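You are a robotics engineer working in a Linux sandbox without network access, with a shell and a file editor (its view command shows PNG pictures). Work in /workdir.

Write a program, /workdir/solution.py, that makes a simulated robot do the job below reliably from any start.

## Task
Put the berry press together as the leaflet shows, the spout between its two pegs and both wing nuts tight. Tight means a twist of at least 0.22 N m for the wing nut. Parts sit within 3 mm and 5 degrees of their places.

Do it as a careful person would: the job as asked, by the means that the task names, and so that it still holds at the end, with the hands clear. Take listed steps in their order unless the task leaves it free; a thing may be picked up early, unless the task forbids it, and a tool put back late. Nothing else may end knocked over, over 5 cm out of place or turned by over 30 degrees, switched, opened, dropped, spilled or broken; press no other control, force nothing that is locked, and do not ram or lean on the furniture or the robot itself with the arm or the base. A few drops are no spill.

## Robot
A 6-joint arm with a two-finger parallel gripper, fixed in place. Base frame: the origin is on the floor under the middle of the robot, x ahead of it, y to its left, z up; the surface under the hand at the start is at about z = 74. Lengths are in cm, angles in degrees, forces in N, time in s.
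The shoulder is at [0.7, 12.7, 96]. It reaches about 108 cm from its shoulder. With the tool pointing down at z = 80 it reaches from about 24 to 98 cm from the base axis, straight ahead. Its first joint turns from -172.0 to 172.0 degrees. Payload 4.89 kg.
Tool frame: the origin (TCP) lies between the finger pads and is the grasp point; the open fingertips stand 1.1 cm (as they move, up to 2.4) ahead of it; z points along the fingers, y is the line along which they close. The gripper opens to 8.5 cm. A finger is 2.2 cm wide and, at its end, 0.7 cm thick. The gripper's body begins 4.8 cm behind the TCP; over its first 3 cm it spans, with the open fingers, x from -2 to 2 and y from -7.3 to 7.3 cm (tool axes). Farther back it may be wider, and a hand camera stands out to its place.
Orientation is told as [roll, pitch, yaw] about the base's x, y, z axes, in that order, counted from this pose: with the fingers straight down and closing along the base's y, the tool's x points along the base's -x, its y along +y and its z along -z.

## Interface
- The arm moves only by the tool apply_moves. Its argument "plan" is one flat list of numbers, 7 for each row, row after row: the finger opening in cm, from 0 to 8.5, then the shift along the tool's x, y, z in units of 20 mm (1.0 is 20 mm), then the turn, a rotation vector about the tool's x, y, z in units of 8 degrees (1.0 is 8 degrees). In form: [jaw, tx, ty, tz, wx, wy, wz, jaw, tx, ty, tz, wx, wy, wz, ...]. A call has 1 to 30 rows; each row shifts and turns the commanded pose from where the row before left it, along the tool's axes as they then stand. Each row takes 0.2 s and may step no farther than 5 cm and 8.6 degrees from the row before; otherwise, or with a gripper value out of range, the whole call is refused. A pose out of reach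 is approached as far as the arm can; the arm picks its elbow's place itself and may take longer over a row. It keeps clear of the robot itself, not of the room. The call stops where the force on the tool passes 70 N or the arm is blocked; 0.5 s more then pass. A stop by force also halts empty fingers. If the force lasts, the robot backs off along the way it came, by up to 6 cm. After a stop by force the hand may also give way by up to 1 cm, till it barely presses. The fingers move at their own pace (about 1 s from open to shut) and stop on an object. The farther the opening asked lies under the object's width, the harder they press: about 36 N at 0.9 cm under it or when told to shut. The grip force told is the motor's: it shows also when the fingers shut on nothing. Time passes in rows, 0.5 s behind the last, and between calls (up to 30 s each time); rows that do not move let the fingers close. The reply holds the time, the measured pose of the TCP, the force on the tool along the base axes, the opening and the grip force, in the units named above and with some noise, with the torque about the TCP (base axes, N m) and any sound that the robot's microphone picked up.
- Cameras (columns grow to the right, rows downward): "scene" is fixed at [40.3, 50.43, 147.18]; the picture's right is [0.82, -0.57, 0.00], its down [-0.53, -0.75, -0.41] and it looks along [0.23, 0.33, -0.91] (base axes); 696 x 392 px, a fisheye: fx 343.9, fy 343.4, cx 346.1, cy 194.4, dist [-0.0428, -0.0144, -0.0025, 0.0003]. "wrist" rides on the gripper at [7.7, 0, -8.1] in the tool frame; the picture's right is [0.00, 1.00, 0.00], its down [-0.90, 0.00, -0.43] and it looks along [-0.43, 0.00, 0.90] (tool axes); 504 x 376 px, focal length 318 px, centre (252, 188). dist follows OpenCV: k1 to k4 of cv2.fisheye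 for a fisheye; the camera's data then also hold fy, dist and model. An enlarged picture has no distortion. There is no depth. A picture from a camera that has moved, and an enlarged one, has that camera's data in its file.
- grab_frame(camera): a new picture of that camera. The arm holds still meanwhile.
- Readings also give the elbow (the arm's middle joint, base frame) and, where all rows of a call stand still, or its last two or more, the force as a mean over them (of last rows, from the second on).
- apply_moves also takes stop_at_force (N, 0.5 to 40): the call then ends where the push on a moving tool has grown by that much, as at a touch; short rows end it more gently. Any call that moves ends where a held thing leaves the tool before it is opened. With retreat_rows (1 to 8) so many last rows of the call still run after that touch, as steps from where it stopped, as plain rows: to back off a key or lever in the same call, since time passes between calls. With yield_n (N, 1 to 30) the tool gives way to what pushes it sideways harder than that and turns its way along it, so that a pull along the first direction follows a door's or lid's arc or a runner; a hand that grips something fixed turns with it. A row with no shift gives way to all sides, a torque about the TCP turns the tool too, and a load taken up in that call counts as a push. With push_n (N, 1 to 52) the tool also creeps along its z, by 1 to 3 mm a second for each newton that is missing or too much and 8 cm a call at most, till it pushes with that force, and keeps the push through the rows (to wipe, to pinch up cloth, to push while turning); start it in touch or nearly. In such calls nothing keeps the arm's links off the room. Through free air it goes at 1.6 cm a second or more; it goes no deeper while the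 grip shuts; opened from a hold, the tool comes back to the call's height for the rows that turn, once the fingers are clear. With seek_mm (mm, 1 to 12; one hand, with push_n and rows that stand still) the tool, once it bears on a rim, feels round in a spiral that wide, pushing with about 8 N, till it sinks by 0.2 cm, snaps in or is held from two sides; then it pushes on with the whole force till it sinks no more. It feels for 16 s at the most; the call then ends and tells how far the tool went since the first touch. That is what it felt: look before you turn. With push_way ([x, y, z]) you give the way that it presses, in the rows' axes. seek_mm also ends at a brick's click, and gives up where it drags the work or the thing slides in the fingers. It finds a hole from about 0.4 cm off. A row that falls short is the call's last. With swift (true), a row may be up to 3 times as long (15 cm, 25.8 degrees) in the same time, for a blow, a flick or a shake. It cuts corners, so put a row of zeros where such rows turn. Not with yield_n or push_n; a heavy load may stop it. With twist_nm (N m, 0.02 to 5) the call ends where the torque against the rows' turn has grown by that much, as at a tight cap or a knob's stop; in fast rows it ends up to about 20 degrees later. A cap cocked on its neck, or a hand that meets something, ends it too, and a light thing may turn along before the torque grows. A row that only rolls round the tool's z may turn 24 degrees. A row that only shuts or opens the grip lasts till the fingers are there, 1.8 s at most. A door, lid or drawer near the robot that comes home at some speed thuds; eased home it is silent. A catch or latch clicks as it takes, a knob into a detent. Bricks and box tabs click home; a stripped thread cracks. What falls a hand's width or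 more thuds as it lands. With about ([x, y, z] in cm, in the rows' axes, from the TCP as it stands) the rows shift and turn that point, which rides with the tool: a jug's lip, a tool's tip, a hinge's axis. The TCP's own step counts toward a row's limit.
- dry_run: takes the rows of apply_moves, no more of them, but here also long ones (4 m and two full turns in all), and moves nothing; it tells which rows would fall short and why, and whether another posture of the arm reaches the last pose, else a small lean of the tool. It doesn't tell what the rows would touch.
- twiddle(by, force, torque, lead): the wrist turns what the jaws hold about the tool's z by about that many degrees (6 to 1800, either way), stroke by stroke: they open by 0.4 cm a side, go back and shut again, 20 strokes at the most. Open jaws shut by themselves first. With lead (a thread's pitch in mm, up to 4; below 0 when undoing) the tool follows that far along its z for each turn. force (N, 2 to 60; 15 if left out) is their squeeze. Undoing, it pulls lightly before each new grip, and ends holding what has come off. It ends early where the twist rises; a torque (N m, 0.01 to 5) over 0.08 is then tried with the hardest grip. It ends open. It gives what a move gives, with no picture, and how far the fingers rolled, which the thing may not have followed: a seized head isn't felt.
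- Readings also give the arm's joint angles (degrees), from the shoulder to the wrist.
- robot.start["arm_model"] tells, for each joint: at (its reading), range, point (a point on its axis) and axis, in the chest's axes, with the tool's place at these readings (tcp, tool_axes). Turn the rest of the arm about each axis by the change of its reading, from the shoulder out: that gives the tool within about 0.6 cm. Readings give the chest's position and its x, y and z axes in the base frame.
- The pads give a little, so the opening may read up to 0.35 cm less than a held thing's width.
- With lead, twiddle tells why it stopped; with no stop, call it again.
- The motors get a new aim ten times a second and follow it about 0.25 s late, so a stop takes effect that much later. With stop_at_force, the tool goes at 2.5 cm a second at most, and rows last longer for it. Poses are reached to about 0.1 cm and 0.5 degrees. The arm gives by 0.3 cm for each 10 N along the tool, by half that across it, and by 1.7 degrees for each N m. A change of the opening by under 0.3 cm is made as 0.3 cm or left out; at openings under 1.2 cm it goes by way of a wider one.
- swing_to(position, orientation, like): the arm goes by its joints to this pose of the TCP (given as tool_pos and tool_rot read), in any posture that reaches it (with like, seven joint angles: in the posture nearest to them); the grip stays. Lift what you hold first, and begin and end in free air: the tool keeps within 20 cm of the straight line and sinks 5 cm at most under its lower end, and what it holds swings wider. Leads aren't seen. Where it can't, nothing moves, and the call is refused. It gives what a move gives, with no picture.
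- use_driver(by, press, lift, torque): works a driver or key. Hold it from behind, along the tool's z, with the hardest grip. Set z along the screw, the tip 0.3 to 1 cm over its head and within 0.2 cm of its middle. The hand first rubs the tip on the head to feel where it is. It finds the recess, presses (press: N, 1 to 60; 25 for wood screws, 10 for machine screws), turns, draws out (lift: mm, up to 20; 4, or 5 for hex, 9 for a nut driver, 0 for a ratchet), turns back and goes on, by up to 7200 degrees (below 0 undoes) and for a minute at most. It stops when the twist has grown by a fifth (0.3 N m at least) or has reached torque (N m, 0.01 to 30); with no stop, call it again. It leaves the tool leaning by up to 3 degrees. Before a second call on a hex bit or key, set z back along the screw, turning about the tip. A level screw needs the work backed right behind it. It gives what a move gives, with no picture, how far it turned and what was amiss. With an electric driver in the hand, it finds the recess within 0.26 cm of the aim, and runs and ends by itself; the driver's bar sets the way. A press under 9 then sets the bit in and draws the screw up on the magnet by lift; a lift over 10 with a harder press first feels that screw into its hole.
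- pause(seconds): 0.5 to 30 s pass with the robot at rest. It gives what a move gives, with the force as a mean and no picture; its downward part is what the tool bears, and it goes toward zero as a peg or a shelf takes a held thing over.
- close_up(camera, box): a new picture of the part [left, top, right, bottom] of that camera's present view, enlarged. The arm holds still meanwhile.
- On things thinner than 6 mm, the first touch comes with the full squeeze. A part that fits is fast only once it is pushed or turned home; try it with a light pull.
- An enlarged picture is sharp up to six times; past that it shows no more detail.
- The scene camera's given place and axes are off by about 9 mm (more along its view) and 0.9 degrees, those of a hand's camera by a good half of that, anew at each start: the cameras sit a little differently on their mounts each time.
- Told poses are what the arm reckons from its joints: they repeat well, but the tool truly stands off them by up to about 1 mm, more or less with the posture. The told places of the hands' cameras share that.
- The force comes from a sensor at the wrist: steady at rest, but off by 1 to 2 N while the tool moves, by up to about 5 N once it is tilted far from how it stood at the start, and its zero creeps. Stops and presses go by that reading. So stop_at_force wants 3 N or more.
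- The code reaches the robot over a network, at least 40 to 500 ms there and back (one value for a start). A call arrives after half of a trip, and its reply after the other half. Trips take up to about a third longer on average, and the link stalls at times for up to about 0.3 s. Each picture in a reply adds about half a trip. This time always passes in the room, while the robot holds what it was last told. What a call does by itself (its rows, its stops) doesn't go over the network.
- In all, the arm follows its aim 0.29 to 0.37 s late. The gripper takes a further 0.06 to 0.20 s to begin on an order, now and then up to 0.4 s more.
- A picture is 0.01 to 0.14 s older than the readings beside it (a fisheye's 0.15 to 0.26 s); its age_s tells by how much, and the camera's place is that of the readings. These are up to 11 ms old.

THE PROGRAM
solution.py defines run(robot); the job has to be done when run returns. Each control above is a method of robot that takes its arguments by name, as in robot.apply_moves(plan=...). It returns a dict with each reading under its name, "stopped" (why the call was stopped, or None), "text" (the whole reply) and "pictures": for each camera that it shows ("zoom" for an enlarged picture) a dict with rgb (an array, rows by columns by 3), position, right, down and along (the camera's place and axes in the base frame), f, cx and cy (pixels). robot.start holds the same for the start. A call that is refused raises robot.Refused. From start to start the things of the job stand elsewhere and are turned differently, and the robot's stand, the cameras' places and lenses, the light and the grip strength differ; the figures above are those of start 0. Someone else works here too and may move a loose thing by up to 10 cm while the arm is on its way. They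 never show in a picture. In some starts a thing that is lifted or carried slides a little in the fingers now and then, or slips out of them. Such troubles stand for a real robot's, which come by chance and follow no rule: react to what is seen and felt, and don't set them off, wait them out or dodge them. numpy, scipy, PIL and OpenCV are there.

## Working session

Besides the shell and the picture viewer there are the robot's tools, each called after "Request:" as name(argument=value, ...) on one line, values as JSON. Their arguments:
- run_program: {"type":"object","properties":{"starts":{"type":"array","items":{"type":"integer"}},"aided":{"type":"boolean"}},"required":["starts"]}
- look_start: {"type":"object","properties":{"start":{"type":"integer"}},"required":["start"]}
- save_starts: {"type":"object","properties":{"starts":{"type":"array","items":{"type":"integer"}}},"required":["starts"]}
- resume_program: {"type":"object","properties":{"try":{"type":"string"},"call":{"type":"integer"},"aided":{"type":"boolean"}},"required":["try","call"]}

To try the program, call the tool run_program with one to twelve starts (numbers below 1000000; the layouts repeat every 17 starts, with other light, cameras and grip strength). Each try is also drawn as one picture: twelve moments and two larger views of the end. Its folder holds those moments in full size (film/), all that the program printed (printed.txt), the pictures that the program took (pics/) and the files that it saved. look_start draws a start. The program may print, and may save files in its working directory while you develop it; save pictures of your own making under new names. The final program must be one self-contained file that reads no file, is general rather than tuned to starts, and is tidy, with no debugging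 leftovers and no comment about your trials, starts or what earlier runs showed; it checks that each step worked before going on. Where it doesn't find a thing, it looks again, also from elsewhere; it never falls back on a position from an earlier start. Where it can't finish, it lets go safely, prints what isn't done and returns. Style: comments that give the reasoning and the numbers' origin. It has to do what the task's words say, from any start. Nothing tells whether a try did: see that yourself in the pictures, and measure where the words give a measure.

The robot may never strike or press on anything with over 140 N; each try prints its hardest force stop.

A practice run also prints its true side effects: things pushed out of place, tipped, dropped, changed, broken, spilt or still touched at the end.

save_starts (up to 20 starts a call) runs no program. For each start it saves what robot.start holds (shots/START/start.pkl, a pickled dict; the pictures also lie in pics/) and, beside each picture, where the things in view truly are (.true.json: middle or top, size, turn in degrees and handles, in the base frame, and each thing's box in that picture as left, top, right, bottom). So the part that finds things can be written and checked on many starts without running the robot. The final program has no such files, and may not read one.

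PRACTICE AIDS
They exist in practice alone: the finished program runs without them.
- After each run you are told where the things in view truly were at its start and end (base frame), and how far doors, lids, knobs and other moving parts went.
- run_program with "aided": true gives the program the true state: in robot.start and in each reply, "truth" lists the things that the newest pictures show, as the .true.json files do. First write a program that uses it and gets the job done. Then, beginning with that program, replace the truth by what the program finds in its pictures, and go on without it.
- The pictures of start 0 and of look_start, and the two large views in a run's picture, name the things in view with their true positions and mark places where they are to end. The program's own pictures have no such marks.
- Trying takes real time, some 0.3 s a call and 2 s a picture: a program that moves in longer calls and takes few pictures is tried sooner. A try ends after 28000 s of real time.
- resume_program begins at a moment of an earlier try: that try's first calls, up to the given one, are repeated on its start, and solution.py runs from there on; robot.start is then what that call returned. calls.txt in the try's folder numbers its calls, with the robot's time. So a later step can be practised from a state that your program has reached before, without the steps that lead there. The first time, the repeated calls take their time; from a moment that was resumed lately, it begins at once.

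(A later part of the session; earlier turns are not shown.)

```bash
cd /workdir && cat src/4_eye.py
```

```text
# ---------------------------------------------------------------------------------------------
# Seeing
# ---------------------------------------------------------------------------------------------

def ramp(values, low, high):
    return np.clip((values - low) / (high - low), 0, 1)


def lookup(image, pixels, outside=0.0):
    pixels = pixels.astype(np.float32)
    return cv2.remap(image, pixels[..., 0], pixels[..., 1], cv2.INTER_LINEAR,
                     borderValue=outside)


class View:
    """A picture of the wrist camera, with the told poses of camera and tool."""

    def __init__(self, picture, tool, opening):
        self.image = picture['rgb'].astype(np.float32)
        self.size = np.array(self.image.shape[1::-1])
        self.focal, self.centre = picture['f'], np.array([picture['cx'], picture['cy']]) - 0.5
        u, _, vt = np.linalg.svd(np.c_[picture['right'], picture['down'], picture['along']])
        self.told = shift(picture['position'])
        self.told[:3, :3] = u @ vt
        self.tool = tool
        self.fingers = Thing('fingers', finger_solids(opening), tool)
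        self.colours = None

    def project(self, points, mount):
        local = moved(inv(self.told @ mount), points)
        return local[..., :2] / np.maximum(local[..., 2:], 0.1) * self.focal + self.centre

    def colour(self, name):
        """How much each pixel looks like a material, judged against the grey of the table.

        In the logs of red/green and green/blue, the paint lies near (-0.4, 0.3), the wood near
        (0.35, 0.35), brass near (0.4, 1.0), the pan's rim near (-0.1, -0.5), and the red wall,
        which must count as none of them, near (0.7, 0.15).
        """
        if self.colours is None:
            logs = np.log(cv2.GaussianBlur(self.image, (0, 0), 0.7) + 8)
            a, b, light = logs[..., 0] - logs[..., 1], logs[..., 1] - logs[..., 2], logs[..., 1]
            grey = (np.abs(a) < 0.2) & (np.abs(b) < 0.2) & (light > 4)
            if grey.mean() > 0.2:
                a, b = a - np.median(a[grey]), b - np.median(b[grey])
            self.colours = {
                'green': ramp(b - a, 0.25, 0.5) * ramp(-a, 0.08, 0.2),
                'wood': (ramp(a + b, 0.25, 0.45) * ramp(b - 0.35 * a, 0, 0.08)
                         * ramp(a, 0.05, 0.15) * ramp(b, 0.9, 0.7)),
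                'brass': ramp(b, 0.45, 0.8),
                'blue': ramp(-b, 0.1, 0.35),
                'white': ramp(light, 4.6, 5.55) * ramp(np.hypot(a, b), 0.3, 0.1)}
        return self.colours[name]

    def open_part(self, mount):
        """1 where the fingers are not in the picture."""
        mask = np.ones(self.image.shape[:2], np.float32)
        for corners in self.fingers.shape.corners:
            pixels = self.project(moved(self.tool, corners), mount).astype(np.int32)
            cv2.fillConvexPoly(mask, cv2.convexHull(pixels), 0)
        return mask


class Eye:
    def __init__(self, arm):
        self.arm, self.things = arm, arm.things
        self.mount = np.eye(4)                # from the camera's told pose to its true one
        self.random = np.random.default_rng(0)
        self.wide = None

    def snap(self):
        self.wide = self.view_of(self.arm.robot.grab_frame(camera='wrist'), 'wrist')
        return self.wide

    def zoom(self, points, margin=1.0):
        """A picture of the points, enlarged as far as they allow."""
        wide = self.wide                      # any earlier picture tells how the camera sits
        points = moved(wide.tool @ inv(self.arm.pose), points)
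        pixels = wide.project(points, self.mount)
        pad = margin * wide.focal / np.median(norm(points - place(wide.told)))
        low, high = (np.clip(p, 0, wide.size) for p in (pixels.min(0) - pad, pixels.max(0) + pad))
        share = max(((high - low) / wide.size).max(), 1 / 6)     # sharp up to six times
        if share > 0.85:
            return self.snap()
        corner = np.clip((low + high - share * wide.size) / 2, 0, (1 - share) * wide.size)
        box = [int(v) for v in (*corner, *(corner + share * wide.size))]
        return self.view_of(self.arm.robot.close_up(camera='wrist', box=box), 'zoom')

    def view_of(self, reply, name):
        return View(reply['pictures'][name], self.arm.pose, self.arm.gap)

    # ----- rough places, by colour

    def search(self, views, pattern, middle, reach, count=1):
        """The best places for a pattern on the table within reach of the middle.

        Each layer of the pattern is compared with a level cut through the room at its height,
        as the views show it on average. So what lies higher or lower than the part, such as
        a table's legs, is smeared and scores badly. Gives pairs of a score up to 1 and a pose.
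        """
        size = max(np.abs(points).max() for _, _, points, _ in pattern.layers)
        cell = max(0.35, size / 32)
        half, ticks = int(size * 1.42 / cell) + 1, np.arange(-reach - size, reach + size, cell)
        x, y = np.meshgrid(middle[0] + ticks, middle[1] + ticks)
        masks, cuts = [view.open_part(self.mount) for view in views], {}
        for colour, height in {layer[:2] for layer in pattern.layers}:
            grid, total, seen = np.dstack([x, y, 0 * x + TABLE + height]), 0, 0
            for view, mask in zip(views, masks):
                pixels = view.project(grid, self.mount)
                total = total + lookup(view.colour(colour) * mask, pixels)
                seen = seen + lookup(mask, pixels)
            cuts[colour, height] = (total + 0.03) / (seen + 0.1)    # unseen counts as 0.3
        scores = []
        for yaw in pattern.yaws:
            kernels = {key: np.zeros((2 * half + 1,) * 2, np.float32) for key in cuts}
            for colour, height, points, weight in pattern.layers:
                cells = np.round(points @ turn(UP * yaw)[:2, :2].T / cell).astype(int) + half
                np.add.at(kernels[colour, height], tuple(cells.T[::-1]), weight / len(points))
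            scores.append(sum(cv2.filter2D(cuts[key], -1, kernels[key]) for key in cuts))
        best, yaws = np.max(scores, 0), np.argmax(scores, 0)
        best[(np.hypot(x - middle[0], y - middle[1]) > reach) | (np.hypot(x, y) > 125)] = -1
        found = []
        for _ in range(count):
            k = np.unravel_index(best.argmax(), best.shape)
            found.append((best[k], flat(x[k], y[k], TABLE, pattern.yaws[yaws[k]])))
            best[np.hypot(x - x[k], y - y[k]) < size] = -1
        return found

    # ----- exact poses, by edges

    def edge_marks(self, view, thing, others, reach):
        """Looks across each edge point of the thing that is in sight, for steps in the picture.

        Gives the points, the directions looked along, and for each point the distances (cm)
        and the clearness (0 to 1) of the four best steps, and how exact such a distance is.
        """
        eye, edges = place(view.told @ self.mount), thing.shape.edges
        sharp = moved(thing.pose, edges[:, :3])
        way, face1, face2 = (edges[:, k:k + 3] @ thing.pose[:3, :3].T for k in (3, 6, 9))
        sight, faces = unit(eye - sharp), face1 + face2
        across = unit(np.cross(way, sight))
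        across[(across * faces).sum(1) < 0] *= -1
        front1, front2, rod = (face1 * sight).sum(1), (face2 * sight).sum(1), norm(faces) < 0.1
        crease = (edges[:, 13] > 0) & (front1 > 0) & (front2 > 0)
        points = sharp + edges[:, 12:13] * (np.where(crease[:, None], unit(faces), across) - faces)
        shown = rod | crease | (front1 * front2 < 0)
        pixels = view.project(points, self.mount)
        shown &= ((pixels > 5) & (pixels < view.size - 6)).all(1)
        shown &= np.abs((way * sight).sum(1)) < 0.98
        shown &= ~Solids(thing.planes()).hide(np.where(rod[:, None], points, sharp), eye, 0.03)
        shown &= ~Solids(others + view.fingers.planes()).hide(points + 0.3 * sight, eye, -0.05)
        points, across, way, pixels = points[shown], across[shown], way[shown], pixels[shown]
        if len(points) == 0:
            return points, across, np.zeros((0, 4)), np.zeros((0, 4)), np.zeros((0, 1))

        tangent = unit(view.project(points + 0.01 * way, self.mount) - pixels)
        normal = tangent[:, ::-1] * [-1, 1]
        scale = ((view.project(points + 0.01 * across, self.mount) - pixels) * normal).sum(1) * 100
        steps = np.arange(-(n := int(2 * reach * np.median(np.abs(scale))) + 8), n + 1) / 2
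        lines = pixels[:, None] + steps[:, None] * normal[:, None]
        profile = np.mean([lookup(view.image, lines + k * tangent[:, None], (np.nan,) * 3)
                           for k in (-2, -1, 0, 1, 2)], 0)
        slope = np.nan_to_num(norm(gaussian_filter1d(profile, 1.6, axis=1, order=1)))
        peaks = np.where(slope >= maximum_filter1d(slope, 5, axis=1), slope, 0)
        peaks[:, [0, 1, -2, -1]] = 0
        rows, best = np.arange(len(points))[:, None], np.argsort(-peaks, 1)[:, :4]
        best = np.clip(best, 1, len(steps) - 2)
        left, top, right = (slope[rows, best + k] for k in (-1, 0, 1))
        offsets = steps[best] + 0.25 * (left - right) / np.minimum(left - 2 * top + right, -1e-6)
        contrast = peaks[rows, best] / (np.nan_to_num(profile.mean(2))[rows, best] + 40)
        scale = scale[:, None]
        return (points, across, offsets / scale, ramp(contrast, 0.008, 0.04),
                np.hypot(0.03, 0.45 / scale))

    def fit(self, views, group, spread, frame=None, mount_spread=(0,) * 6):
        """Moves a group of things as one till their edges lie on those in the views.

        spread tells how far off the pose may be, in shifts along and turns about the axes of
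        frame (level ones at the first thing's foot if left out); with mount_spread the camera's
        mount is fitted too. Gives the share of the edges in sight that were found.
        """
        frame = shift(place(group[0].pose)) if frame is None else frame
        spread = np.r_[spread, mount_spread] * np.tile(np.repeat([1, np.pi / 180], 3), 2)
        others = [[solid for other in self.things if other is not thing for solid in other.planes()]
                  for thing in group]
        lever = np.percentile(norm(group[0].points() - place(frame)), 80)
        reach = max(spread[:3]) + lever * max(spread[3:6]) + max(spread[6:9]) + 40 * max(spread[9:])
        total = np.zeros(12)                  # in units of the spread
        for stage, window in enumerate((reach, min(reach, 0.25), 0.12)):
            found = []
            for view, (thing, hiding) in product(views, zip(group, others)):
                points, across, *marks = self.edge_marks(view, thing, hiding, window)
                camera = view.told @ self.mount
                slopes = [sign * v @ axes[:3, :3] for sign, axes in ((1, frame), (-1, camera))
                          for v in (across, np.cross(points - place(axes), across))]
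                found.append([np.hstack(slopes) * spread, *marks])
            found = [np.vstack(column) for column in zip(*found)]
            if len(found[0]) < 12:
                return 0.0
            change, agree = self.best_change(*found, total, window, stage == 0)
            total += change
            change = change * spread
            step = frame @ shift(change[:3]) @ turn(np.degrees(change[3:6])) @ inv(frame)
            carry(group, step @ group[0].pose)
            self.mount = self.mount @ shift(change[6:9]) @ turn(np.degrees(change[9:]))
        return agree.mean()

    def best_fit(self, views, group, starts, spread, frame=None):
        """Fits from several poses of the first thing, and the best result once more, closely.

        A highlight beside an edge can pass for it, so staying near the first pose gets a bonus.
        """
        carry(group, starts[0])
        results = [(self.fit(views, group, np.array(spread) / 3, frame) + 0.05, group[0].pose)]
        for start in starts:
            carry(group, start)
            results.append((self.fit(views, group, spread, frame), group[0].pose))
        carry(group, max(results, key=lambda result: result[0])[1])
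        return self.fit(views, group, np.array(spread) / 3, frame)

    def best_change(self, slopes, offsets, clear, exact, total, window, widely):
        """The change that puts most points on a clear step: the best of many guesses, each
        improved by least squares with ever less patience for points that lie off."""
        def match(changes, width):
            misses = offsets - (changes @ slopes.T)[..., None]
            return misses, clear * np.exp(-0.5 * (misses / width) ** 2)

        guesses = np.zeros((1, 12))
        if widely:
            tried = self.random.uniform(-1, 1, (2000, 12))
            scores = np.concatenate([match(part, np.hypot(window / 8, exact))[1].max(2).sum(1)
                                     for part in np.split(tried, 20)])
            guesses = np.vstack([guesses, tried[np.argsort(-scores)[:11]]])
        for slack in window / 4 * 0.65 ** np.arange(10):
            width = np.hypot(slack, exact)
            misses, weights = match(guesses, width)
            nearest = weights.argmax(2)[..., None]
            misses, weights = (np.take_along_axis(v, nearest, 2)[..., 0] for v in (misses, weights))
            weighted = slopes.T * weights[:, None] / (3 * width.T) ** 2   # neighbours err alike
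            pull = weighted @ misses[..., None] - 4 * (total + guesses)[..., None]
            guesses = guesses + np.linalg.solve(weighted @ slopes + 4 * np.eye(12), pull)[..., 0]
        agree = match(guesses, 1.5 * exact)[1].max(2)
        best = agree.sum(1).argmax()
        return guesses[best], agree[best]


class Pattern:
    """Where a part shows its colour (positive weights) and where not, at some heights.

    The search tries the yaws. Colour leaves some doubt, so the edges are then fitted from
    each of the variants, which are poses of the part in the pattern's frame.
    """

    def __init__(self, yaws, variants, *layers):
        self.yaws, self.variants = list(yaws), variants
        self.layers = [(colour, height, np.array(points), weight)
                       for colour, height, points, weight in layers]


def turns(period=360, step=360):
    return [turn(UP * yaw) for yaw in range(0, period, step)]


def ring(*radii):
    return [along(a)[:2] * r for r in radii for a in np.arange(0, 360, 20 / max(r, 1))]


def patch(half_x, half_y, x=0.0, y=0.0):
    return list(product(x + np.linspace(-half_x, half_x, int(4 * half_x) + 2),
                        y + np.linspace(-half_y, half_y, int(4 * half_y) + 2)))


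def border(half_x, half_y):
    return [p for p in patch(half_x, half_y) if abs(p[0]) > half_x - 0.6 or abs(p[1]) > half_y - 0.6]


PATTERNS = {
    BASE: [Pattern(range(0, 180, 4), turns(), ('green', 1.6, patch(12.2, 9.2), 0.5),
                   ('green', 1.6, border(12.2, 9.2), 0.5), ('green', 1.6, border(14, 11), -1))],
    PAN: [Pattern([0], turns(360, 15), ('blue', 2.85, ring(8.03), 1),
                  ('blue', 2.85, ring(6.8, 9.2), -1))],
    HOOP: [Pattern([0], turns(45, 9), ('green', 1.5, ring(5.8, 6.3), 1),
                   ('green', 1.5, ring(2, 4), -0.5), ('green', 1.5, ring(8), -0.5))],
    RAM: [Pattern([0], turns(), ('wood', 1.0, ring(2, 3.5, 4.5), 0.6),
                  ('wood', 1.0, ring(6, 6.5), -1), ('wood', 6.0, ring(0.5, 1.2), 0.2),
                  ('wood', 11.0, ring(0.5, 1.2), 0.2))],
    BEAM: [Pattern(range(0, 180, 3), [shift(EX * x) for x in (-2.4, -1.2, 0, 1.2, 2.4)],
                   ('wood', 1.1, patch(12.2, 1.6), 1), ('wood', 1.1, border(13.8, 3.2), -1))],
    NUT: [Pattern(range(0, 180, 12), turns(180, 20), ('brass', 0.8, ring(0.8), 0.6),
                  ('brass', 1.6, patch(0.4, 0, 1.7) + patch(0.4, 0, -1.7), 0.4),
                  ('brass', 0.8, ring(3.5), -1))],
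    HOLDER: [Pattern(range(0, 180, 4), turns(), ('wood', 0.8, patch(9.2, 5.7), 0.5),
                     ('wood', 0.8, border(9.2, 5.7), 0.5), ('wood', 0.8, border(10.8, 7.3), -1))],
    STAVE: [],
    LEAFLET: [Pattern(range(0, 360, 4), turns(),    # a white card with three dark drawings
                      ('white', 4.6, [p for x in (-18, 0, 18) for p in patch(2.5, 0.5, x, 2.3)], 0.6),
                      ('white', 4.6, patch(2.5, 0.5, -10, 2.3) + patch(3, 0.5, 10, 2.3), -0.6),
                      ('white', 4.6, patch(0.6, 0.5, -23, 2.3) + patch(0.6, 0.5, 23, 2.3), -0.2),
                      ('white', 19, patch(0.6, 0.3, -19.8, 9.6) + patch(0.6, 0.3, 19.8, 9.6), 0.4),
                      ('white', 19, [(-15.3, 9.6), (-23, 9.6), (23, 9.6)], -0.3))],
}
```

```bash
cd /workdir && cat src/5_scene.py
```

```text
# ---------------------------------------------------------------------------------------------
# Finding the things
# ---------------------------------------------------------------------------------------------

LIKELY = 0.35                                 # colour score; a part gives 0.5 to 0.9
SURE = 0.68                                   # share of edges found; a right fit gives about 0.9
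MOVED_BY = 13.0                               # someone may move a thing by 10 cm


class Scene:
    """What is where, and the ways of looking that keep it known."""

    def __init__(self, arm):
        self.arm, self.things, self.eye = arm, arm.things, Eye(arm)
        self.base = self.holder = None
        self.press, self.stock = [], []       # the base and what is on it; staves in the holder

    def all_of(self, shape):
        return [thing for thing in self.things if thing.shape is shape]

    def survey(self, offset=0):
        """Pictures of all the table in reach, from two arcs over everything that stands there."""
        arm, views = self.arm, []
        if self.things:
            arm.travel(tool_pose(*(along(self.bearing) * 48)[:2], TABLE + 44, self.bearing))
        else:
            arm.move(at(place(arm.aim) * [1, 1, 0] + UP * (TABLE + 41), arm.aim))
        arm.grip(8.5)                         # the hand is empty, and wide fingers hide least
        bearings = np.arange(-75, 76, 30) * (-1 if self.bearing > 0 else 1) + offset
        for radius, height, lean, arc in ((48, 44, 0, bearings), (66, 42, 18, bearings[::-1])):
            for angle in arc:
                try:
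                    arm.travel(tool_pose(*(along(angle) * radius)[:2], TABLE + height, angle, lean))
                except NoWay:
                    continue                  # the neighbouring pictures overlap this one
                views.append(self.eye.snap())
        return views

    @property
    def bearing(self):
        return bearing(place(self.arm.aim))

    def discover(self):
        """Finds every part roughly, learns how the camera sits, and then finds them better."""
        wanted = [('base', BASE, 1), ('pan', PAN, 1), ('stave holder', HOLDER, 1),
                  ('hoop', HOOP, 1), ('ram', RAM, 1), ('beam', BEAM, 1), ('wing nut', NUT, 2),
                  ('leaflet', LEAFLET, 1)]
        views = []
        for offset in (0, 15):
            views += self.survey(offset)
            found = [(score, Thing(name, shape, pose)) for name, shape, count in wanted
                     for score, pose in self.eye.search(views, PATTERNS[shape][0], [35, 0], 95, count)]
            missing = [thing.name for score, thing in found if score < LIKELY]
            if not missing:
                break
        if 'base' in missing or 'stave holder' in missing:
            raise Setback('not found: ' + ', '.join(missing))
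        self.things += [thing for _, thing in found]
        self.base, self.holder = self.all_of(BASE) + self.all_of(HOLDER)
        self.press = [self.base]
        self.stock = [Thing('stave', STAVE, self.holder.pose @ slot) for slot in HOLDER_SLOTS]
        self.things += self.stock
        self.calibrate()
        for _, thing in found[1:]:
            near = sorted(views, key=lambda view: norm(place(view.tool) - place(thing.pose)))[:5]
            self.fit_on_table(near, thing, thing.pose, PATTERNS[thing.shape][0], 1.5)

    def calibrate(self):
        """Seen from all round, the base tells its own pose and that of the camera on its mount."""
        base, eye, views = self.base, self.eye, []
        for distance, side, lean in ((42, 0, 20), (38, -60, -10), (42, -130, 15), (34, 0, -10),
                                     (38, 60, 15), (42, 130, -10)):
            self.face([base], distance, side, lean)
            views.append(eye.zoom(base.points(), 2.0))
        eye.fit(views, [base], (1.2, 1.2, 0, 0, 0, 3), mount_spread=(0.8, 0.8, 1, 0.8, 0.8, 0.8))
        if eye.fit(views, [base], (0.2, 0.2, 0, 0, 0, 0.5), mount_spread=(0.3,) * 6) < 0.5:
            raise Setback('the base does not look as it should')

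        def paint_at_pegs(pose):              # the pegs are bare metal, and not placed evenly
            pegs = moved(pose, [[(x, y, PLATE_TOP + z) for x, y in PEGS] for z in (0.4, 0.8, 1.2)])
            return sum(lookup(view.colour('green'), view.project(pegs, eye.mount), 0.5).sum()
                       for view in views)
        base.pose = min((base.pose @ half for half in turns(360, 180)), key=paint_at_pegs)

    def face(self, group, distance=38, side=0, lean=5):
        """Brings the camera to where it sees the things best, near the asked side and lean."""
        points = np.vstack([thing.points() for thing in group])
        middle = (points.min(0) + points.max(0)) / 2
        obstacles, hiding = self.arm.obstacles(), self.arm.obstacles(skip=group)
        options = []
        for farther, aside, tipped in product((0, 6), (0, 30, -30, 60, -60), (0, 12, -12, 24, 36)):
            pose = viewing_pose(middle, distance + farther, bearing(middle) + side + aside,
                                lean + tipped)
            if self.arm.room(pose, obstacles, 8.5, self.arm.cargo()) > 2:
                hidden = hiding.hide(points[::4] + 0.3 * UP, moved(pose, CAMERA_AT), 0).mean()
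                options.append((3 * hidden + farther / 10 + abs(aside) / 60 + abs(tipped) / 40, pose))
        for _, pose in sorted(options, key=lambda option: option[0])[:5]:
            try:
                self.arm.travel(pose)
            except NoWay:
                continue
            if self.arm.held is None and self.arm.jaw < 8.5:
                self.arm.grip(8.5)
            return
        raise Setback(f'the camera finds no place to see the {group[0].name} from')

    def group_of(self, thing):
        if thing is self.holder:
            return [thing] + self.stock
        return self.press if thing is self.base else [thing]

    def fit_on_table(self, views, thing, pose, pattern, reach=0.8):
        yaw = np.degrees(1.2 * reach / np.percentile(norm(thing.shape.edges[:, :2]), 80))
        return self.eye.best_fit(views, self.group_of(thing), [pose @ v for v in pattern.variants],
                                 (reach, reach, 0, 0, 0, min(yaw, 14)))

    def candidates(self, views, thing, middle, reach):
        """Places where the colours hint at the thing, best first, but not those of its twins."""
        twins = [other for other in self.all_of(thing.shape) if other is not thing]
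        found = [(score, pose, pattern) for pattern in PATTERNS[thing.shape]
                 for score, pose in self.eye.search(views, pattern, middle, reach, 2)
                 if score > LIKELY and all(norm((twin.middle() - place(pose))[:2]) > 2 for twin in twins)]
        return sorted(found, key=lambda candidate: -candidate[0])[:3]

    def locate(self, thing):
        """Finds a thing on the table exactly: where it was, from several sides, then anywhere."""
        group = self.group_of(thing)
        carry(group, shift(UP * (TABLE - thing.corners()[:, 2].min())) @ thing.pose)
        last = thing.pose
        for side in (0, 60, -60, None, 0, 60):
            if side is None:
                for _, pose, pattern in self.candidates(self.survey(15), thing, [35, 0], 95)[:1]:
                    carry(group, pose @ pattern.variants[0])
                    last = thing.pose
                continue
            self.face(group, 38, side)
            for _, pose, pattern in self.candidates([self.eye.snap()], thing, thing.middle(), MOVED_BY):
                if thing is self.base:        # it looks the same turned round, but wasn't turned
                    pose = min((pose @ half for half in turns(360, 180)),
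                               key=lambda option: norm(rotvec(option @ inv(last))))
                carry(group, pose @ pattern.variants[0])
                if norm((thing.pose - last)[:2, 3]) > 5:
                    self.face(group, 38, side)
                outline = []
                for variant in pattern.variants:
                    carry(group, pose @ variant)
                    outline += [member.points() for member in group]
                if self.fit_on_table([self.eye.zoom(np.vstack(outline))], thing, pose, pattern) > SURE:
                    return
            carry(group, last)
        raise Setback(f'the {thing.name} is not to be found')

    def track(self, views, bearer):
        """Fits the base, the pan or the holder anew, and moves all that goes with it: it may
        have been pushed, and each posture of the arm errs in its own way."""
        before = bearer.pose
        support = self.eye.best_fit(views, [bearer], [before], (0.45, 0.45, 0.15, 0, 0, 1.5))
        after, bearer.pose = bearer.pose, before
        if support > 0.6:
            group = self.press if bearer in self.press else self.group_of(bearer)
            carry(sorted(group, key=lambda thing: thing is not bearer), after)
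        return support > 0.35

    def fit_held(self, views):
        """Fits the held part. Flat pads let it slide along them and swivel between them."""
        arm, thing = self.arm, self.arm.held
        starts = [arm.pose @ shift(UP * slid) @ arm.hold for slid in (0, 0.6, 1.2, 1.8)]
        support = self.eye.best_fit(views, [thing], starts, (0.6, 0.35, 0.5, 3, 6, 1.5), arm.pose)
        if support > 0.55:
            arm.hold = inv(arm.pose) @ thing.pose
        thing.pose = arm.pose @ arm.hold
        return support > 0.55

    def inspect(self, parts):
        """Looks at parts on the press from two sides and from straight above; gives the views."""
        views = []
        for side, lean in ((-50, 15), (50, 15), (0, -13)):
            self.face(parts, 30, side, lean)
            views.append(self.eye.zoom(np.vstack([part.points() for part in parts]), 3.0))
        if not self.track(views, self.base):
            raise Setback('the press is not where it was')
        return views

    def measure(self, views, part, starts=()):
        """Fits a part on the press; tells whether it is there. A stave can only lean."""
        before = part.pose
        if part.shape is STAVE:
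            spread, frame = (0.15, 0.1, 0.05, 5, 1, 1), part.pose
        else:
            spread, frame = (0.5, 0.5, 0.5, 3, 3, 3), shift(part.middle())
        if self.eye.best_fit(views, [part], [before, *starts], spread, frame) > 0.5:
            return True
        part.pose = before
        return False
```

```bash
cd /workdir && cat src/6_job.py
```

```text
# ---------------------------------------------------------------------------------------------
# Holding and placing
# ---------------------------------------------------------------------------------------------

ATTEMPTS = 4
HOVER = 6.0                                   # height over a grip from which it is checked
PITCH = 0.15                                  # of the rods' thread
THREAD_START = 19.9                           # over the table: a nut slides down the rod so far
TIGHT = 0.42                                  # N m at rest; the task's 0.22 plus the sensor's noise


class Grip:
    """A way to hold a part: the tool's pose in the part's frame, and the finger openings.

    tip is where the middle of the fingertips' edge goes when the tool is upright. A leaning
    tool is raised and put ahead, so that the lower corner of that edge takes its place.
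    """

    def __init__(self, tip, yaw, lean, width, before, after, squeeze=0.0, cost=0.0, cant=np.eye(4)):
        slant = np.sin(np.radians(lean))
        tip = np.array(tip) + along(yaw) * 1.3 * slant + UP * 1.1 * abs(slant)
        self.pose = shift(tip) @ cant @ tool_pose(0, 0, 0, yaw, lean) @ shift(-UP * fingertip(width))
        self.width, self.before, self.after, self.squeeze = width, before, after, squeeze
        self.cost = cost + abs(lean) / 30


def leans(most):
    return range(-most, most + 1, 15)


GRIPS = {
    # One finger deep in a stave's pocket and one outside: the rim alone gives too little hold.
    # Canted, the fingers bear where the pan's weight presses. Elsewhere they'd meet pegs or rods.
    PAN: [Grip(along(a) * 7.4 + along(a + 90) * aside + UP * 1.1, a + side, 0, 2.12, 2.5, 2.5,
               cost=abs(aside) / 4, cant=turn(along(a + 90) * 8))
          for a, aside in ((90, 0), (225, 0.5), (315, -0.5)) for side in (90, -90)],
    # By the faces, or by the edges where a rod leaves no room for a finger.
    STAVE: [Grip(UP * 8.6, yaw, lean, 1.0, 2.6, 1.8) for yaw in (0, 180) for lean in leans(15)]
    + [Grip(UP * 8.7, yaw, lean, 3.8, 4.8, 4.6, cost=0.3) for yaw in (90, 270) for lean in leans(15)],
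    # From within: the backs of the wide open fingers just bear on the lip, and it hangs level.
    HOOP: [Grip(UP * 1.3, yaw, lean, 8.48, 7.0, 7.0, squeeze=8.5)
           for yaw in range(0, 360, 45) for lean in leans(15)],
    RAM: [Grip(UP * 9.35, yaw, lean, 3.2, 5.5, 4.5) for yaw in range(0, 360, 30) for lean in leans(30)],
    # Off its middle, so that the camera sees one of the holes.
    BEAM: [Grip(UP * 0.4 - along(yaw) * 4, yaw, lean, 3.6, 5.5, 5.0)
           for yaw in (0, 180) for lean in leans(30)],
    # By the hub, with the wings between the fingers; or by the wing tips.
    NUT: [Grip(UP * 0.38, yaw + off, lean, 2.16, 3.8, 3.8, cost=abs(off) / 50)
          for yaw in (0, 180) for off in (0, 22, -22) for lean in leans(45)]
    + [Grip(UP * 0.9, yaw, lean, 4.9, 6.2, 6.0, cost=1.0) for yaw in (90, 270) for lean in leans(45)],
}


class Seat:
    """Where a part goes: poses that are all as good, in the frame of the thing that bears it.

    entry is how far over its seat the part first meets something, and slack how much higher
    than its seat it may come to a stop. The fingers may come close to the things in brushed.
    """

    def __init__(self, bearer, poses, entry, force, slack=0.25, brushed=()):
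        self.bearer, self.poses, self.entry = bearer, poses, entry
        self.force, self.slack, self.brushed = force, slack, list(brushed)

    def pose(self, index=0, height=0.0):
        return shift(UP * height) @ self.bearer.pose @ self.poses[index]

    def nearest(self, part):
        return min(map(self.pose, range(len(self.poses))),
                   key=lambda pose: norm(rotvec(part.pose @ inv(pose))))

    def miss(self, part):
        """How far the part's middle is from its place, and by what angle it leans."""
        middle = part.middle()
        return norm(moved(self.nearest(part) @ inv(part.pose), middle) - middle), tilt_of(part.pose)


class Job:
    def __init__(self, robot):
        self.arm = Arm(robot, [])
        self.scene = Scene(self.arm)
        self.eye = self.scene.eye
        self.seen = []                        # things that had a close look since the last setback
        self.grip = None

    # ----- taking and putting

    def ease(self, poses, obstacles, opening):
        """How comfortably the hand fits at these poses: up to 2, and below 0 if it doesn't."""
        room = min(self.arm.room(pose, obstacles, opening) for pose in poses)
        return min(room, 1) + min(map(self.arm.ease, poses)) if room > 0.05 else -np.inf

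    def choose(self, part, seat, grips=None):
        """The grip and the index of the seat's pose that leave most room at both ends."""
        obstacles = self.arm.obstacles([part], floor=0)
        at_seat = self.arm.obstacles([part] + seat.brushed, floor=0)
        best, choice = -np.inf, None
        for grip in grips or GRIPS[part.shape]:
            grasp = part.pose @ grip.pose
            taking = self.ease([grasp, shift(UP * HOVER) @ grasp], obstacles, grip.before)
            for index in range(len(seat.poses)) if taking + 2 - grip.cost > best else []:
                poses = [seat.pose(index, height) @ grip.pose for height in (0, seat.entry + 2)]
                score = taking + self.ease(poses, at_seat, max(grip.after, grip.width)) - grip.cost
                if score > best:
                    best, choice = score, (grip, index)
        return choice

    def take(self, part, grip):
        arm = self.arm
        arm.travel(shift(UP * HOVER) @ part.pose @ grip.pose)
        arm.grip(grip.before)
        if self.eye.best_fit([self.eye.zoom(part.points())], [part], [part.pose],
                             (0.5, 0.5, 0, 0, 0, 0 if part.shape is RAM else 4)) < 0.6:
            raise Setback(f'the {part.name} is not where it was')
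        grasp = part.pose @ grip.pose
        arm.settle(shift(UP * 3) @ grasp)
        if not arm.touch(grasp, 7, 0.3):
            arm.settle(grasp, 0.08)
        short = arm.pose[2, 3] - grasp[2, 3]
        if short > 0.3:
            raise Setback(f'the fingers met something over the {part.name}')
        arm.grip(grip.squeeze)
        if abs(arm.gap - grip.width) > 0.35:
            arm.grip(grip.before)
            raise Setback(f'the fingers missed the {part.name}')
        arm.held, arm.hold = part, inv(shift(UP * short) @ grasp) @ part.pose
        arm.width, self.grip = arm.gap, grip
        for group in (self.scene.stock, self.scene.press, self.seen):
            if part in group:
                group.remove(part)
        arm.rise(4.0, 1.2)

    def aim_at(self, seat, index):
        """Hovers over the seat, and looks at it and at the part until the two are in line."""
        arm, scene, part = self.arm, self.scene, self.arm.held
        for look in range(4):
            goal = seat.pose(index, seat.entry + 1.5) @ inv(arm.hold)
            if look == 0 or norm(place(goal) - place(arm.aim)) > 1.5:
                arm.travel(goal, 3.0)
            else:
                arm.move(goal, 1.0)
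            views = [self.eye.snap()]
            close = self.eye.zoom(part.points(), 1.5)
            if not scene.fit_held([close]):
                raise Setback(f'the {part.name} does not hang in the fingers as it should')
            if not scene.track(views, seat.bearer):
                raise Setback('the press is not where it was')
            off = moved(part.pose @ inv(seat.pose(index, seat.entry + 1.5)), part.points()) - part.points()
            if norm(off).max() < 0.45:
                return
        raise Setback(f'the {part.name} does not come in line with its place')

    def put(self, seat, index):
        """Lowers the held part into its seat, by feel, and lets go only when it is down."""
        arm, part = self.arm, self.arm.held
        for _ in range(3):
            self.aim_at(seat, index)
            arm.settle(seat.pose(index, seat.entry + 0.4) @ inv(arm.hold))
            arm.touch(seat.pose(index, -0.35) @ inv(arm.hold), seat.force)
            short = part.pose[2, 3] - seat.pose(index)[2, 3]
            if short < seat.slack:
                part.pose = seat.pose(index)
                arm.let_go(self.grip.after)
                arm.rise(4.0, 1.5)
                return
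            print(f'the {part.name} stopped {short:.1f} cm short; trying again')
            arm.rise(seat.entry + 1.5 - short, 1.0)
        raise Setback(f'the {part.name} does not go in')

    def find(self, part):
        subject = self.scene.holder if part in self.scene.stock else part
        if subject not in self.seen:
            self.scene.locate(subject)
            self.seen.append(subject)

    def mount(self, part, seat):
        self.find(part)
        choice = self.choose(part, seat)
        if choice is None:
            raise Setback(f'there is no way to hold the {part.name}')
        self.take(part, choice[0])
        self.put(seat, choice[1])
        self.scene.press.append(part)

    def check(self, part, seat):
        if not self.scene.measure(self.scene.inspect([part]), part):
            raise Setback(f'the {part.name} is not on the press')
        distance, angle = seat.miss(part)
        print(f'{part.name}: {distance:.2f} cm and {angle:.1f} degrees from its place')

    # ----- the steps of the leaflet

    def fit_pan(self):
        pan, seat = self.scene.all_of(PAN)[0], Seat(self.scene.base, [shift(UP * PLATE_TOP)], 1.6, 8)
        self.mount(pan, seat)
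        self.check(pan, seat)

    def pocket(self, angle):
        poses = [shift(along(angle) * POCKET_RADIUS + UP * POCKET_FLOOR) @ turn(UP * (angle + side))
                 for side in (90, -90)]
        return Seat(self.scene.all_of(PAN)[0], poses, 2.3, 6)

    def fit_stave(self, angle):
        scene = self.scene
        strays = [s for s in scene.all_of(STAVE) if s not in scene.stock + scene.press]
        self.mount((strays + scene.stock)[0], self.pocket(angle))

    def fit_hoop(self):
        hoop = self.scene.all_of(HOOP)[0]
        seat = Seat(self.scene.all_of(PAN)[0], [shift(UP * (POCKET_FLOOR + HOOP_SEAT)) @ t
                                                for t in turns(360, 45)], 2.0, 10, 1.9, self.scene.all_of(STAVE))
        if hoop not in self.scene.press:
            self.mount(hoop, seat)
        self.seat_hoop(hoop, seat)

    def seat_hoop(self, hoop, seat):
        """The hoop binds on one stave before it is home. Let go, it tips away from that stave
        and takes it along; and staves that lean in stay so under its weight."""
        scene = self.scene
        staves = scene.all_of(STAVE)
        for _ in range(5):
            views, home = scene.inspect([hoop]), seat.nearest(hoop)
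            tipped = [home @ shift(along(a) * -0.8 + UP * 0.45) @ turn(along(a - 90) * 5)
                      for a in range(0, 360, 45)]
            if not scene.measure(views, hoop, [home] + tipped):
                raise Setback('the hoop is not on the staves')
            for stave in staves:
                scene.measure(views, stave)
            top = [along(a) * 6.0 + UP * 2.3 for a in range(0, 360, 45)]
            here, there = moved(hoop.pose, top), moved(home, top)
            high = (here - there)[:, 2].argmax()
            print('EXP', np.round(seat.miss(hoop), 2), np.round((here - there)[high], 2), {round(bearing(moved(inv(scene.base.pose), s.middle())) / 45) * 45 % 360: float(round(tilt_of(s.pose), 1)) for s in staves})
            if here[high, 2] > there[high, 2] + 0.25:
                self.press_down(here[high], there[high], [hoop] + staves)
            elif seat.miss(hoop)[0] < 0.2 and max(tilt_of(stave.pose) for stave in staves) < 1.8:
                return
            hoop.pose = home
            self.spread(home)
        raise Setback('the hoop does not settle on the staves')

    def roomiest(self, options, skip, opening):
        """Of some lists of poses, the one that leaves the hand most room."""
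        obstacles = self.arm.obstacles(skip)
        scores = [self.ease(poses, obstacles, opening) for poses in options]
        if max(scores) < 0:
            raise Setback('there is no room for the hand')
        return options[np.argmax(scores)]

    def press_down(self, here, there, skip):
        """Draws a point of a part over its place with the shut fingertips, and presses it home."""
        arm, over = self.arm, np.r_[there[:2], here[2] - 0.35]
        above, first, drawn, last = self.roomiest(
            [[tool_pose(*(point + UP * fingertip(0)), yaw)
              for point in (here + 3 * UP, here - 0.1 * UP, over, there - 0.6 * UP)]
             for yaw in range(0, 360, 30)], skip, 0)
        arm.travel(shift(UP * 5) @ above)
        arm.grip(0.0)
        arm.settle(above)
        arm.touch(first, 8)
        arm.touch(drawn, 20, 0.15)
        arm.touch(last, 15, 0.15)
        arm.rise(4.0, 1.5)

    def spread(self, home):
        """Sets each pair of staves upright, with the backs of the fingers on the basket's axis.

        Opened by 8.35 cm they span a little more than the 10.4 cm between two upright staves.
        """
        arm = self.arm
        middle = moved(home, UP * 2.1)
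        poses = self.roomiest([[tool_pose(*middle, yaw_of(home) + first - 45 * k) for k in range(4)]
                               for first in range(0, 360, 45)],
                              self.scene.all_of(STAVE) + self.scene.all_of(HOOP), 8.5)
        arm.travel(shift(UP * 4) @ poses[0])
        arm.grip(5.0)
        if arm.touch(poses[0], 6, 0.5):
            raise Setback('the fingers met something in the basket')
        for pose in poses:
            arm.settle(pose)
            arm.grip(8.35)
            arm.grip(5.0)
        arm.rise(4.0, 1.5)

    def fit_ram(self):
        ram = self.scene.all_of(RAM)[0]
        seat = Seat(self.scene.all_of(PAN)[0], [shift(UP * RAM_SEAT) @ t for t in turns(360, 30)], 9.5, 6)
        self.mount(ram, seat)
        self.check(ram, seat)

    def fit_beam(self):
        beam, height = self.scene.all_of(BEAM)[0], PLATE_TOP + RAM_SEAT + RAM_HEIGHT
        seat = Seat(self.scene.base, [shift(UP * height) @ t for t in turns(360, 180)], ROD_TOP - height, 6)
        self.mount(beam, seat)
        self.check(beam, seat)

    def fit_nut(self, k):
        nut, x = self.scene.all_of(NUT)[k], ROD_X * (1, -1)[k]
        seat = Seat(self.scene.base, [flat(x, 0, THREAD_START, yaw) for yaw in range(0, 360, 20)],
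                    ROD_TOP - THREAD_START, 5, brushed=[self.scene.base])
        self.mount(nut, seat)

    def screw(self, nut, angle):
        """Turns a nut clockwise by up to the angle, in half turns. Tells whether it is tight."""
        arm, beam_top = self.arm, self.scene.all_of(BEAM)[0].pose[2, 3] + BEAM_HEIGHT

        def grasp(yaw):                       # the fingertips stay 0.5 cm clear of the beam
            return tool_pose(*place(nut.pose)[:2], max(nut.pose[2, 3] + 2.8, beam_top + 2.95), yaw)

        heading = arm.linkage.heading(grasp(0))
        yaw = heading + 75 + wrap(yaw_of(nut.pose) - heading - 75, 180)
        arm.travel(shift(UP * 3.5) @ grasp(yaw))
        arm.grip(6.0)
        arm.settle(shift(UP * 2.5) @ grasp(yaw))
        if arm.touch(grasp(yaw), 6):
            raise Setback('the fingers met something over a wing nut')
        while True:
            arm.settle(grasp(yaw), 0.07)
            idle = arm.reading['ft_torque'][2]
            arm.grip(0.0)
            if abs(arm.gap - 2.16) > 0.45:
                arm.grip(6.0)
                raise Setback('the fingers missed a wing nut')
            start, stroke = arm.roll, min(angle, 180)
            near = nut.pose[2, 3] - beam_top < 0.25
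            tight = arm.twist(stroke, PITCH, 6 if near else 18, twist_nm=0.3)
            while tight and abs(arm.rest()['ft_torque'][2] - idle) < TIGHT:
                tight = arm.roll < 160
                if tight:
                    arm.twist(7, PITCH, 3.5)
            turned = arm.roll - start
            nut.pose = nut.pose @ flat(0, 0, -PITCH * turned / 360, -turned)
            arm.grip(6.0)
            angle, yaw = angle - turned, yaw - turned
            if tight or angle < 10:
                arm.rise(4.0, 1.5)
                return tight
            arm.twist(-180, 0, 22.5)
            yaw += 180

    def recover(self):
        """After a setback: empties the hand, takes it up, and trusts no earlier look."""
        arm = self.arm
        self.seen.clear()
        if arm.held is not None:
            raise RuntimeError('park')
        if arm.room(arm.aim, arm.obstacles(), arm.jaw) < 3:
            arm.rise(3.0, 1.5)

    def persist(self, step, *arguments):
        for attempt in range(ATTEMPTS):
            try:
                if attempt:
                    self.recover()
                return step(*arguments)
            except Setback as setback:
                print(f'Setback: {setback}.')
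                trouble = setback
        raise trouble

    def fit_nuts(self):
        scene = self.scene
        nuts, beam = scene.all_of(NUT), scene.all_of(BEAM)[0]
        for k, nut in enumerate(nuts):
            self.persist(self.fit_nut, k)
            self.screw(nut, (THREAD_START - PLATE_TOP - RAM_SEAT - RAM_HEIGHT - BEAM_HEIGHT) / PITCH * 360)
        for nut in (nuts[1], nuts[0], nuts[1]):
            print(self.screw(nut, 900))
        scene.inspect([beam] + nuts)

    def steps(self):
        return ([(self.scene.discover,), (self.fit_pan,)]
                + [(self.fit_stave, angle) for angle in (0, 180, 90, 45, 135, 225, 315, 270)]
                + [(self.fit_hoop,), (self.fit_ram,), (self.fit_beam,), (self.fit_nuts,)])

    def run(self):
        for step in self.steps():
            self.persist(*step)


def run(robot):
    Job(robot).run()
```

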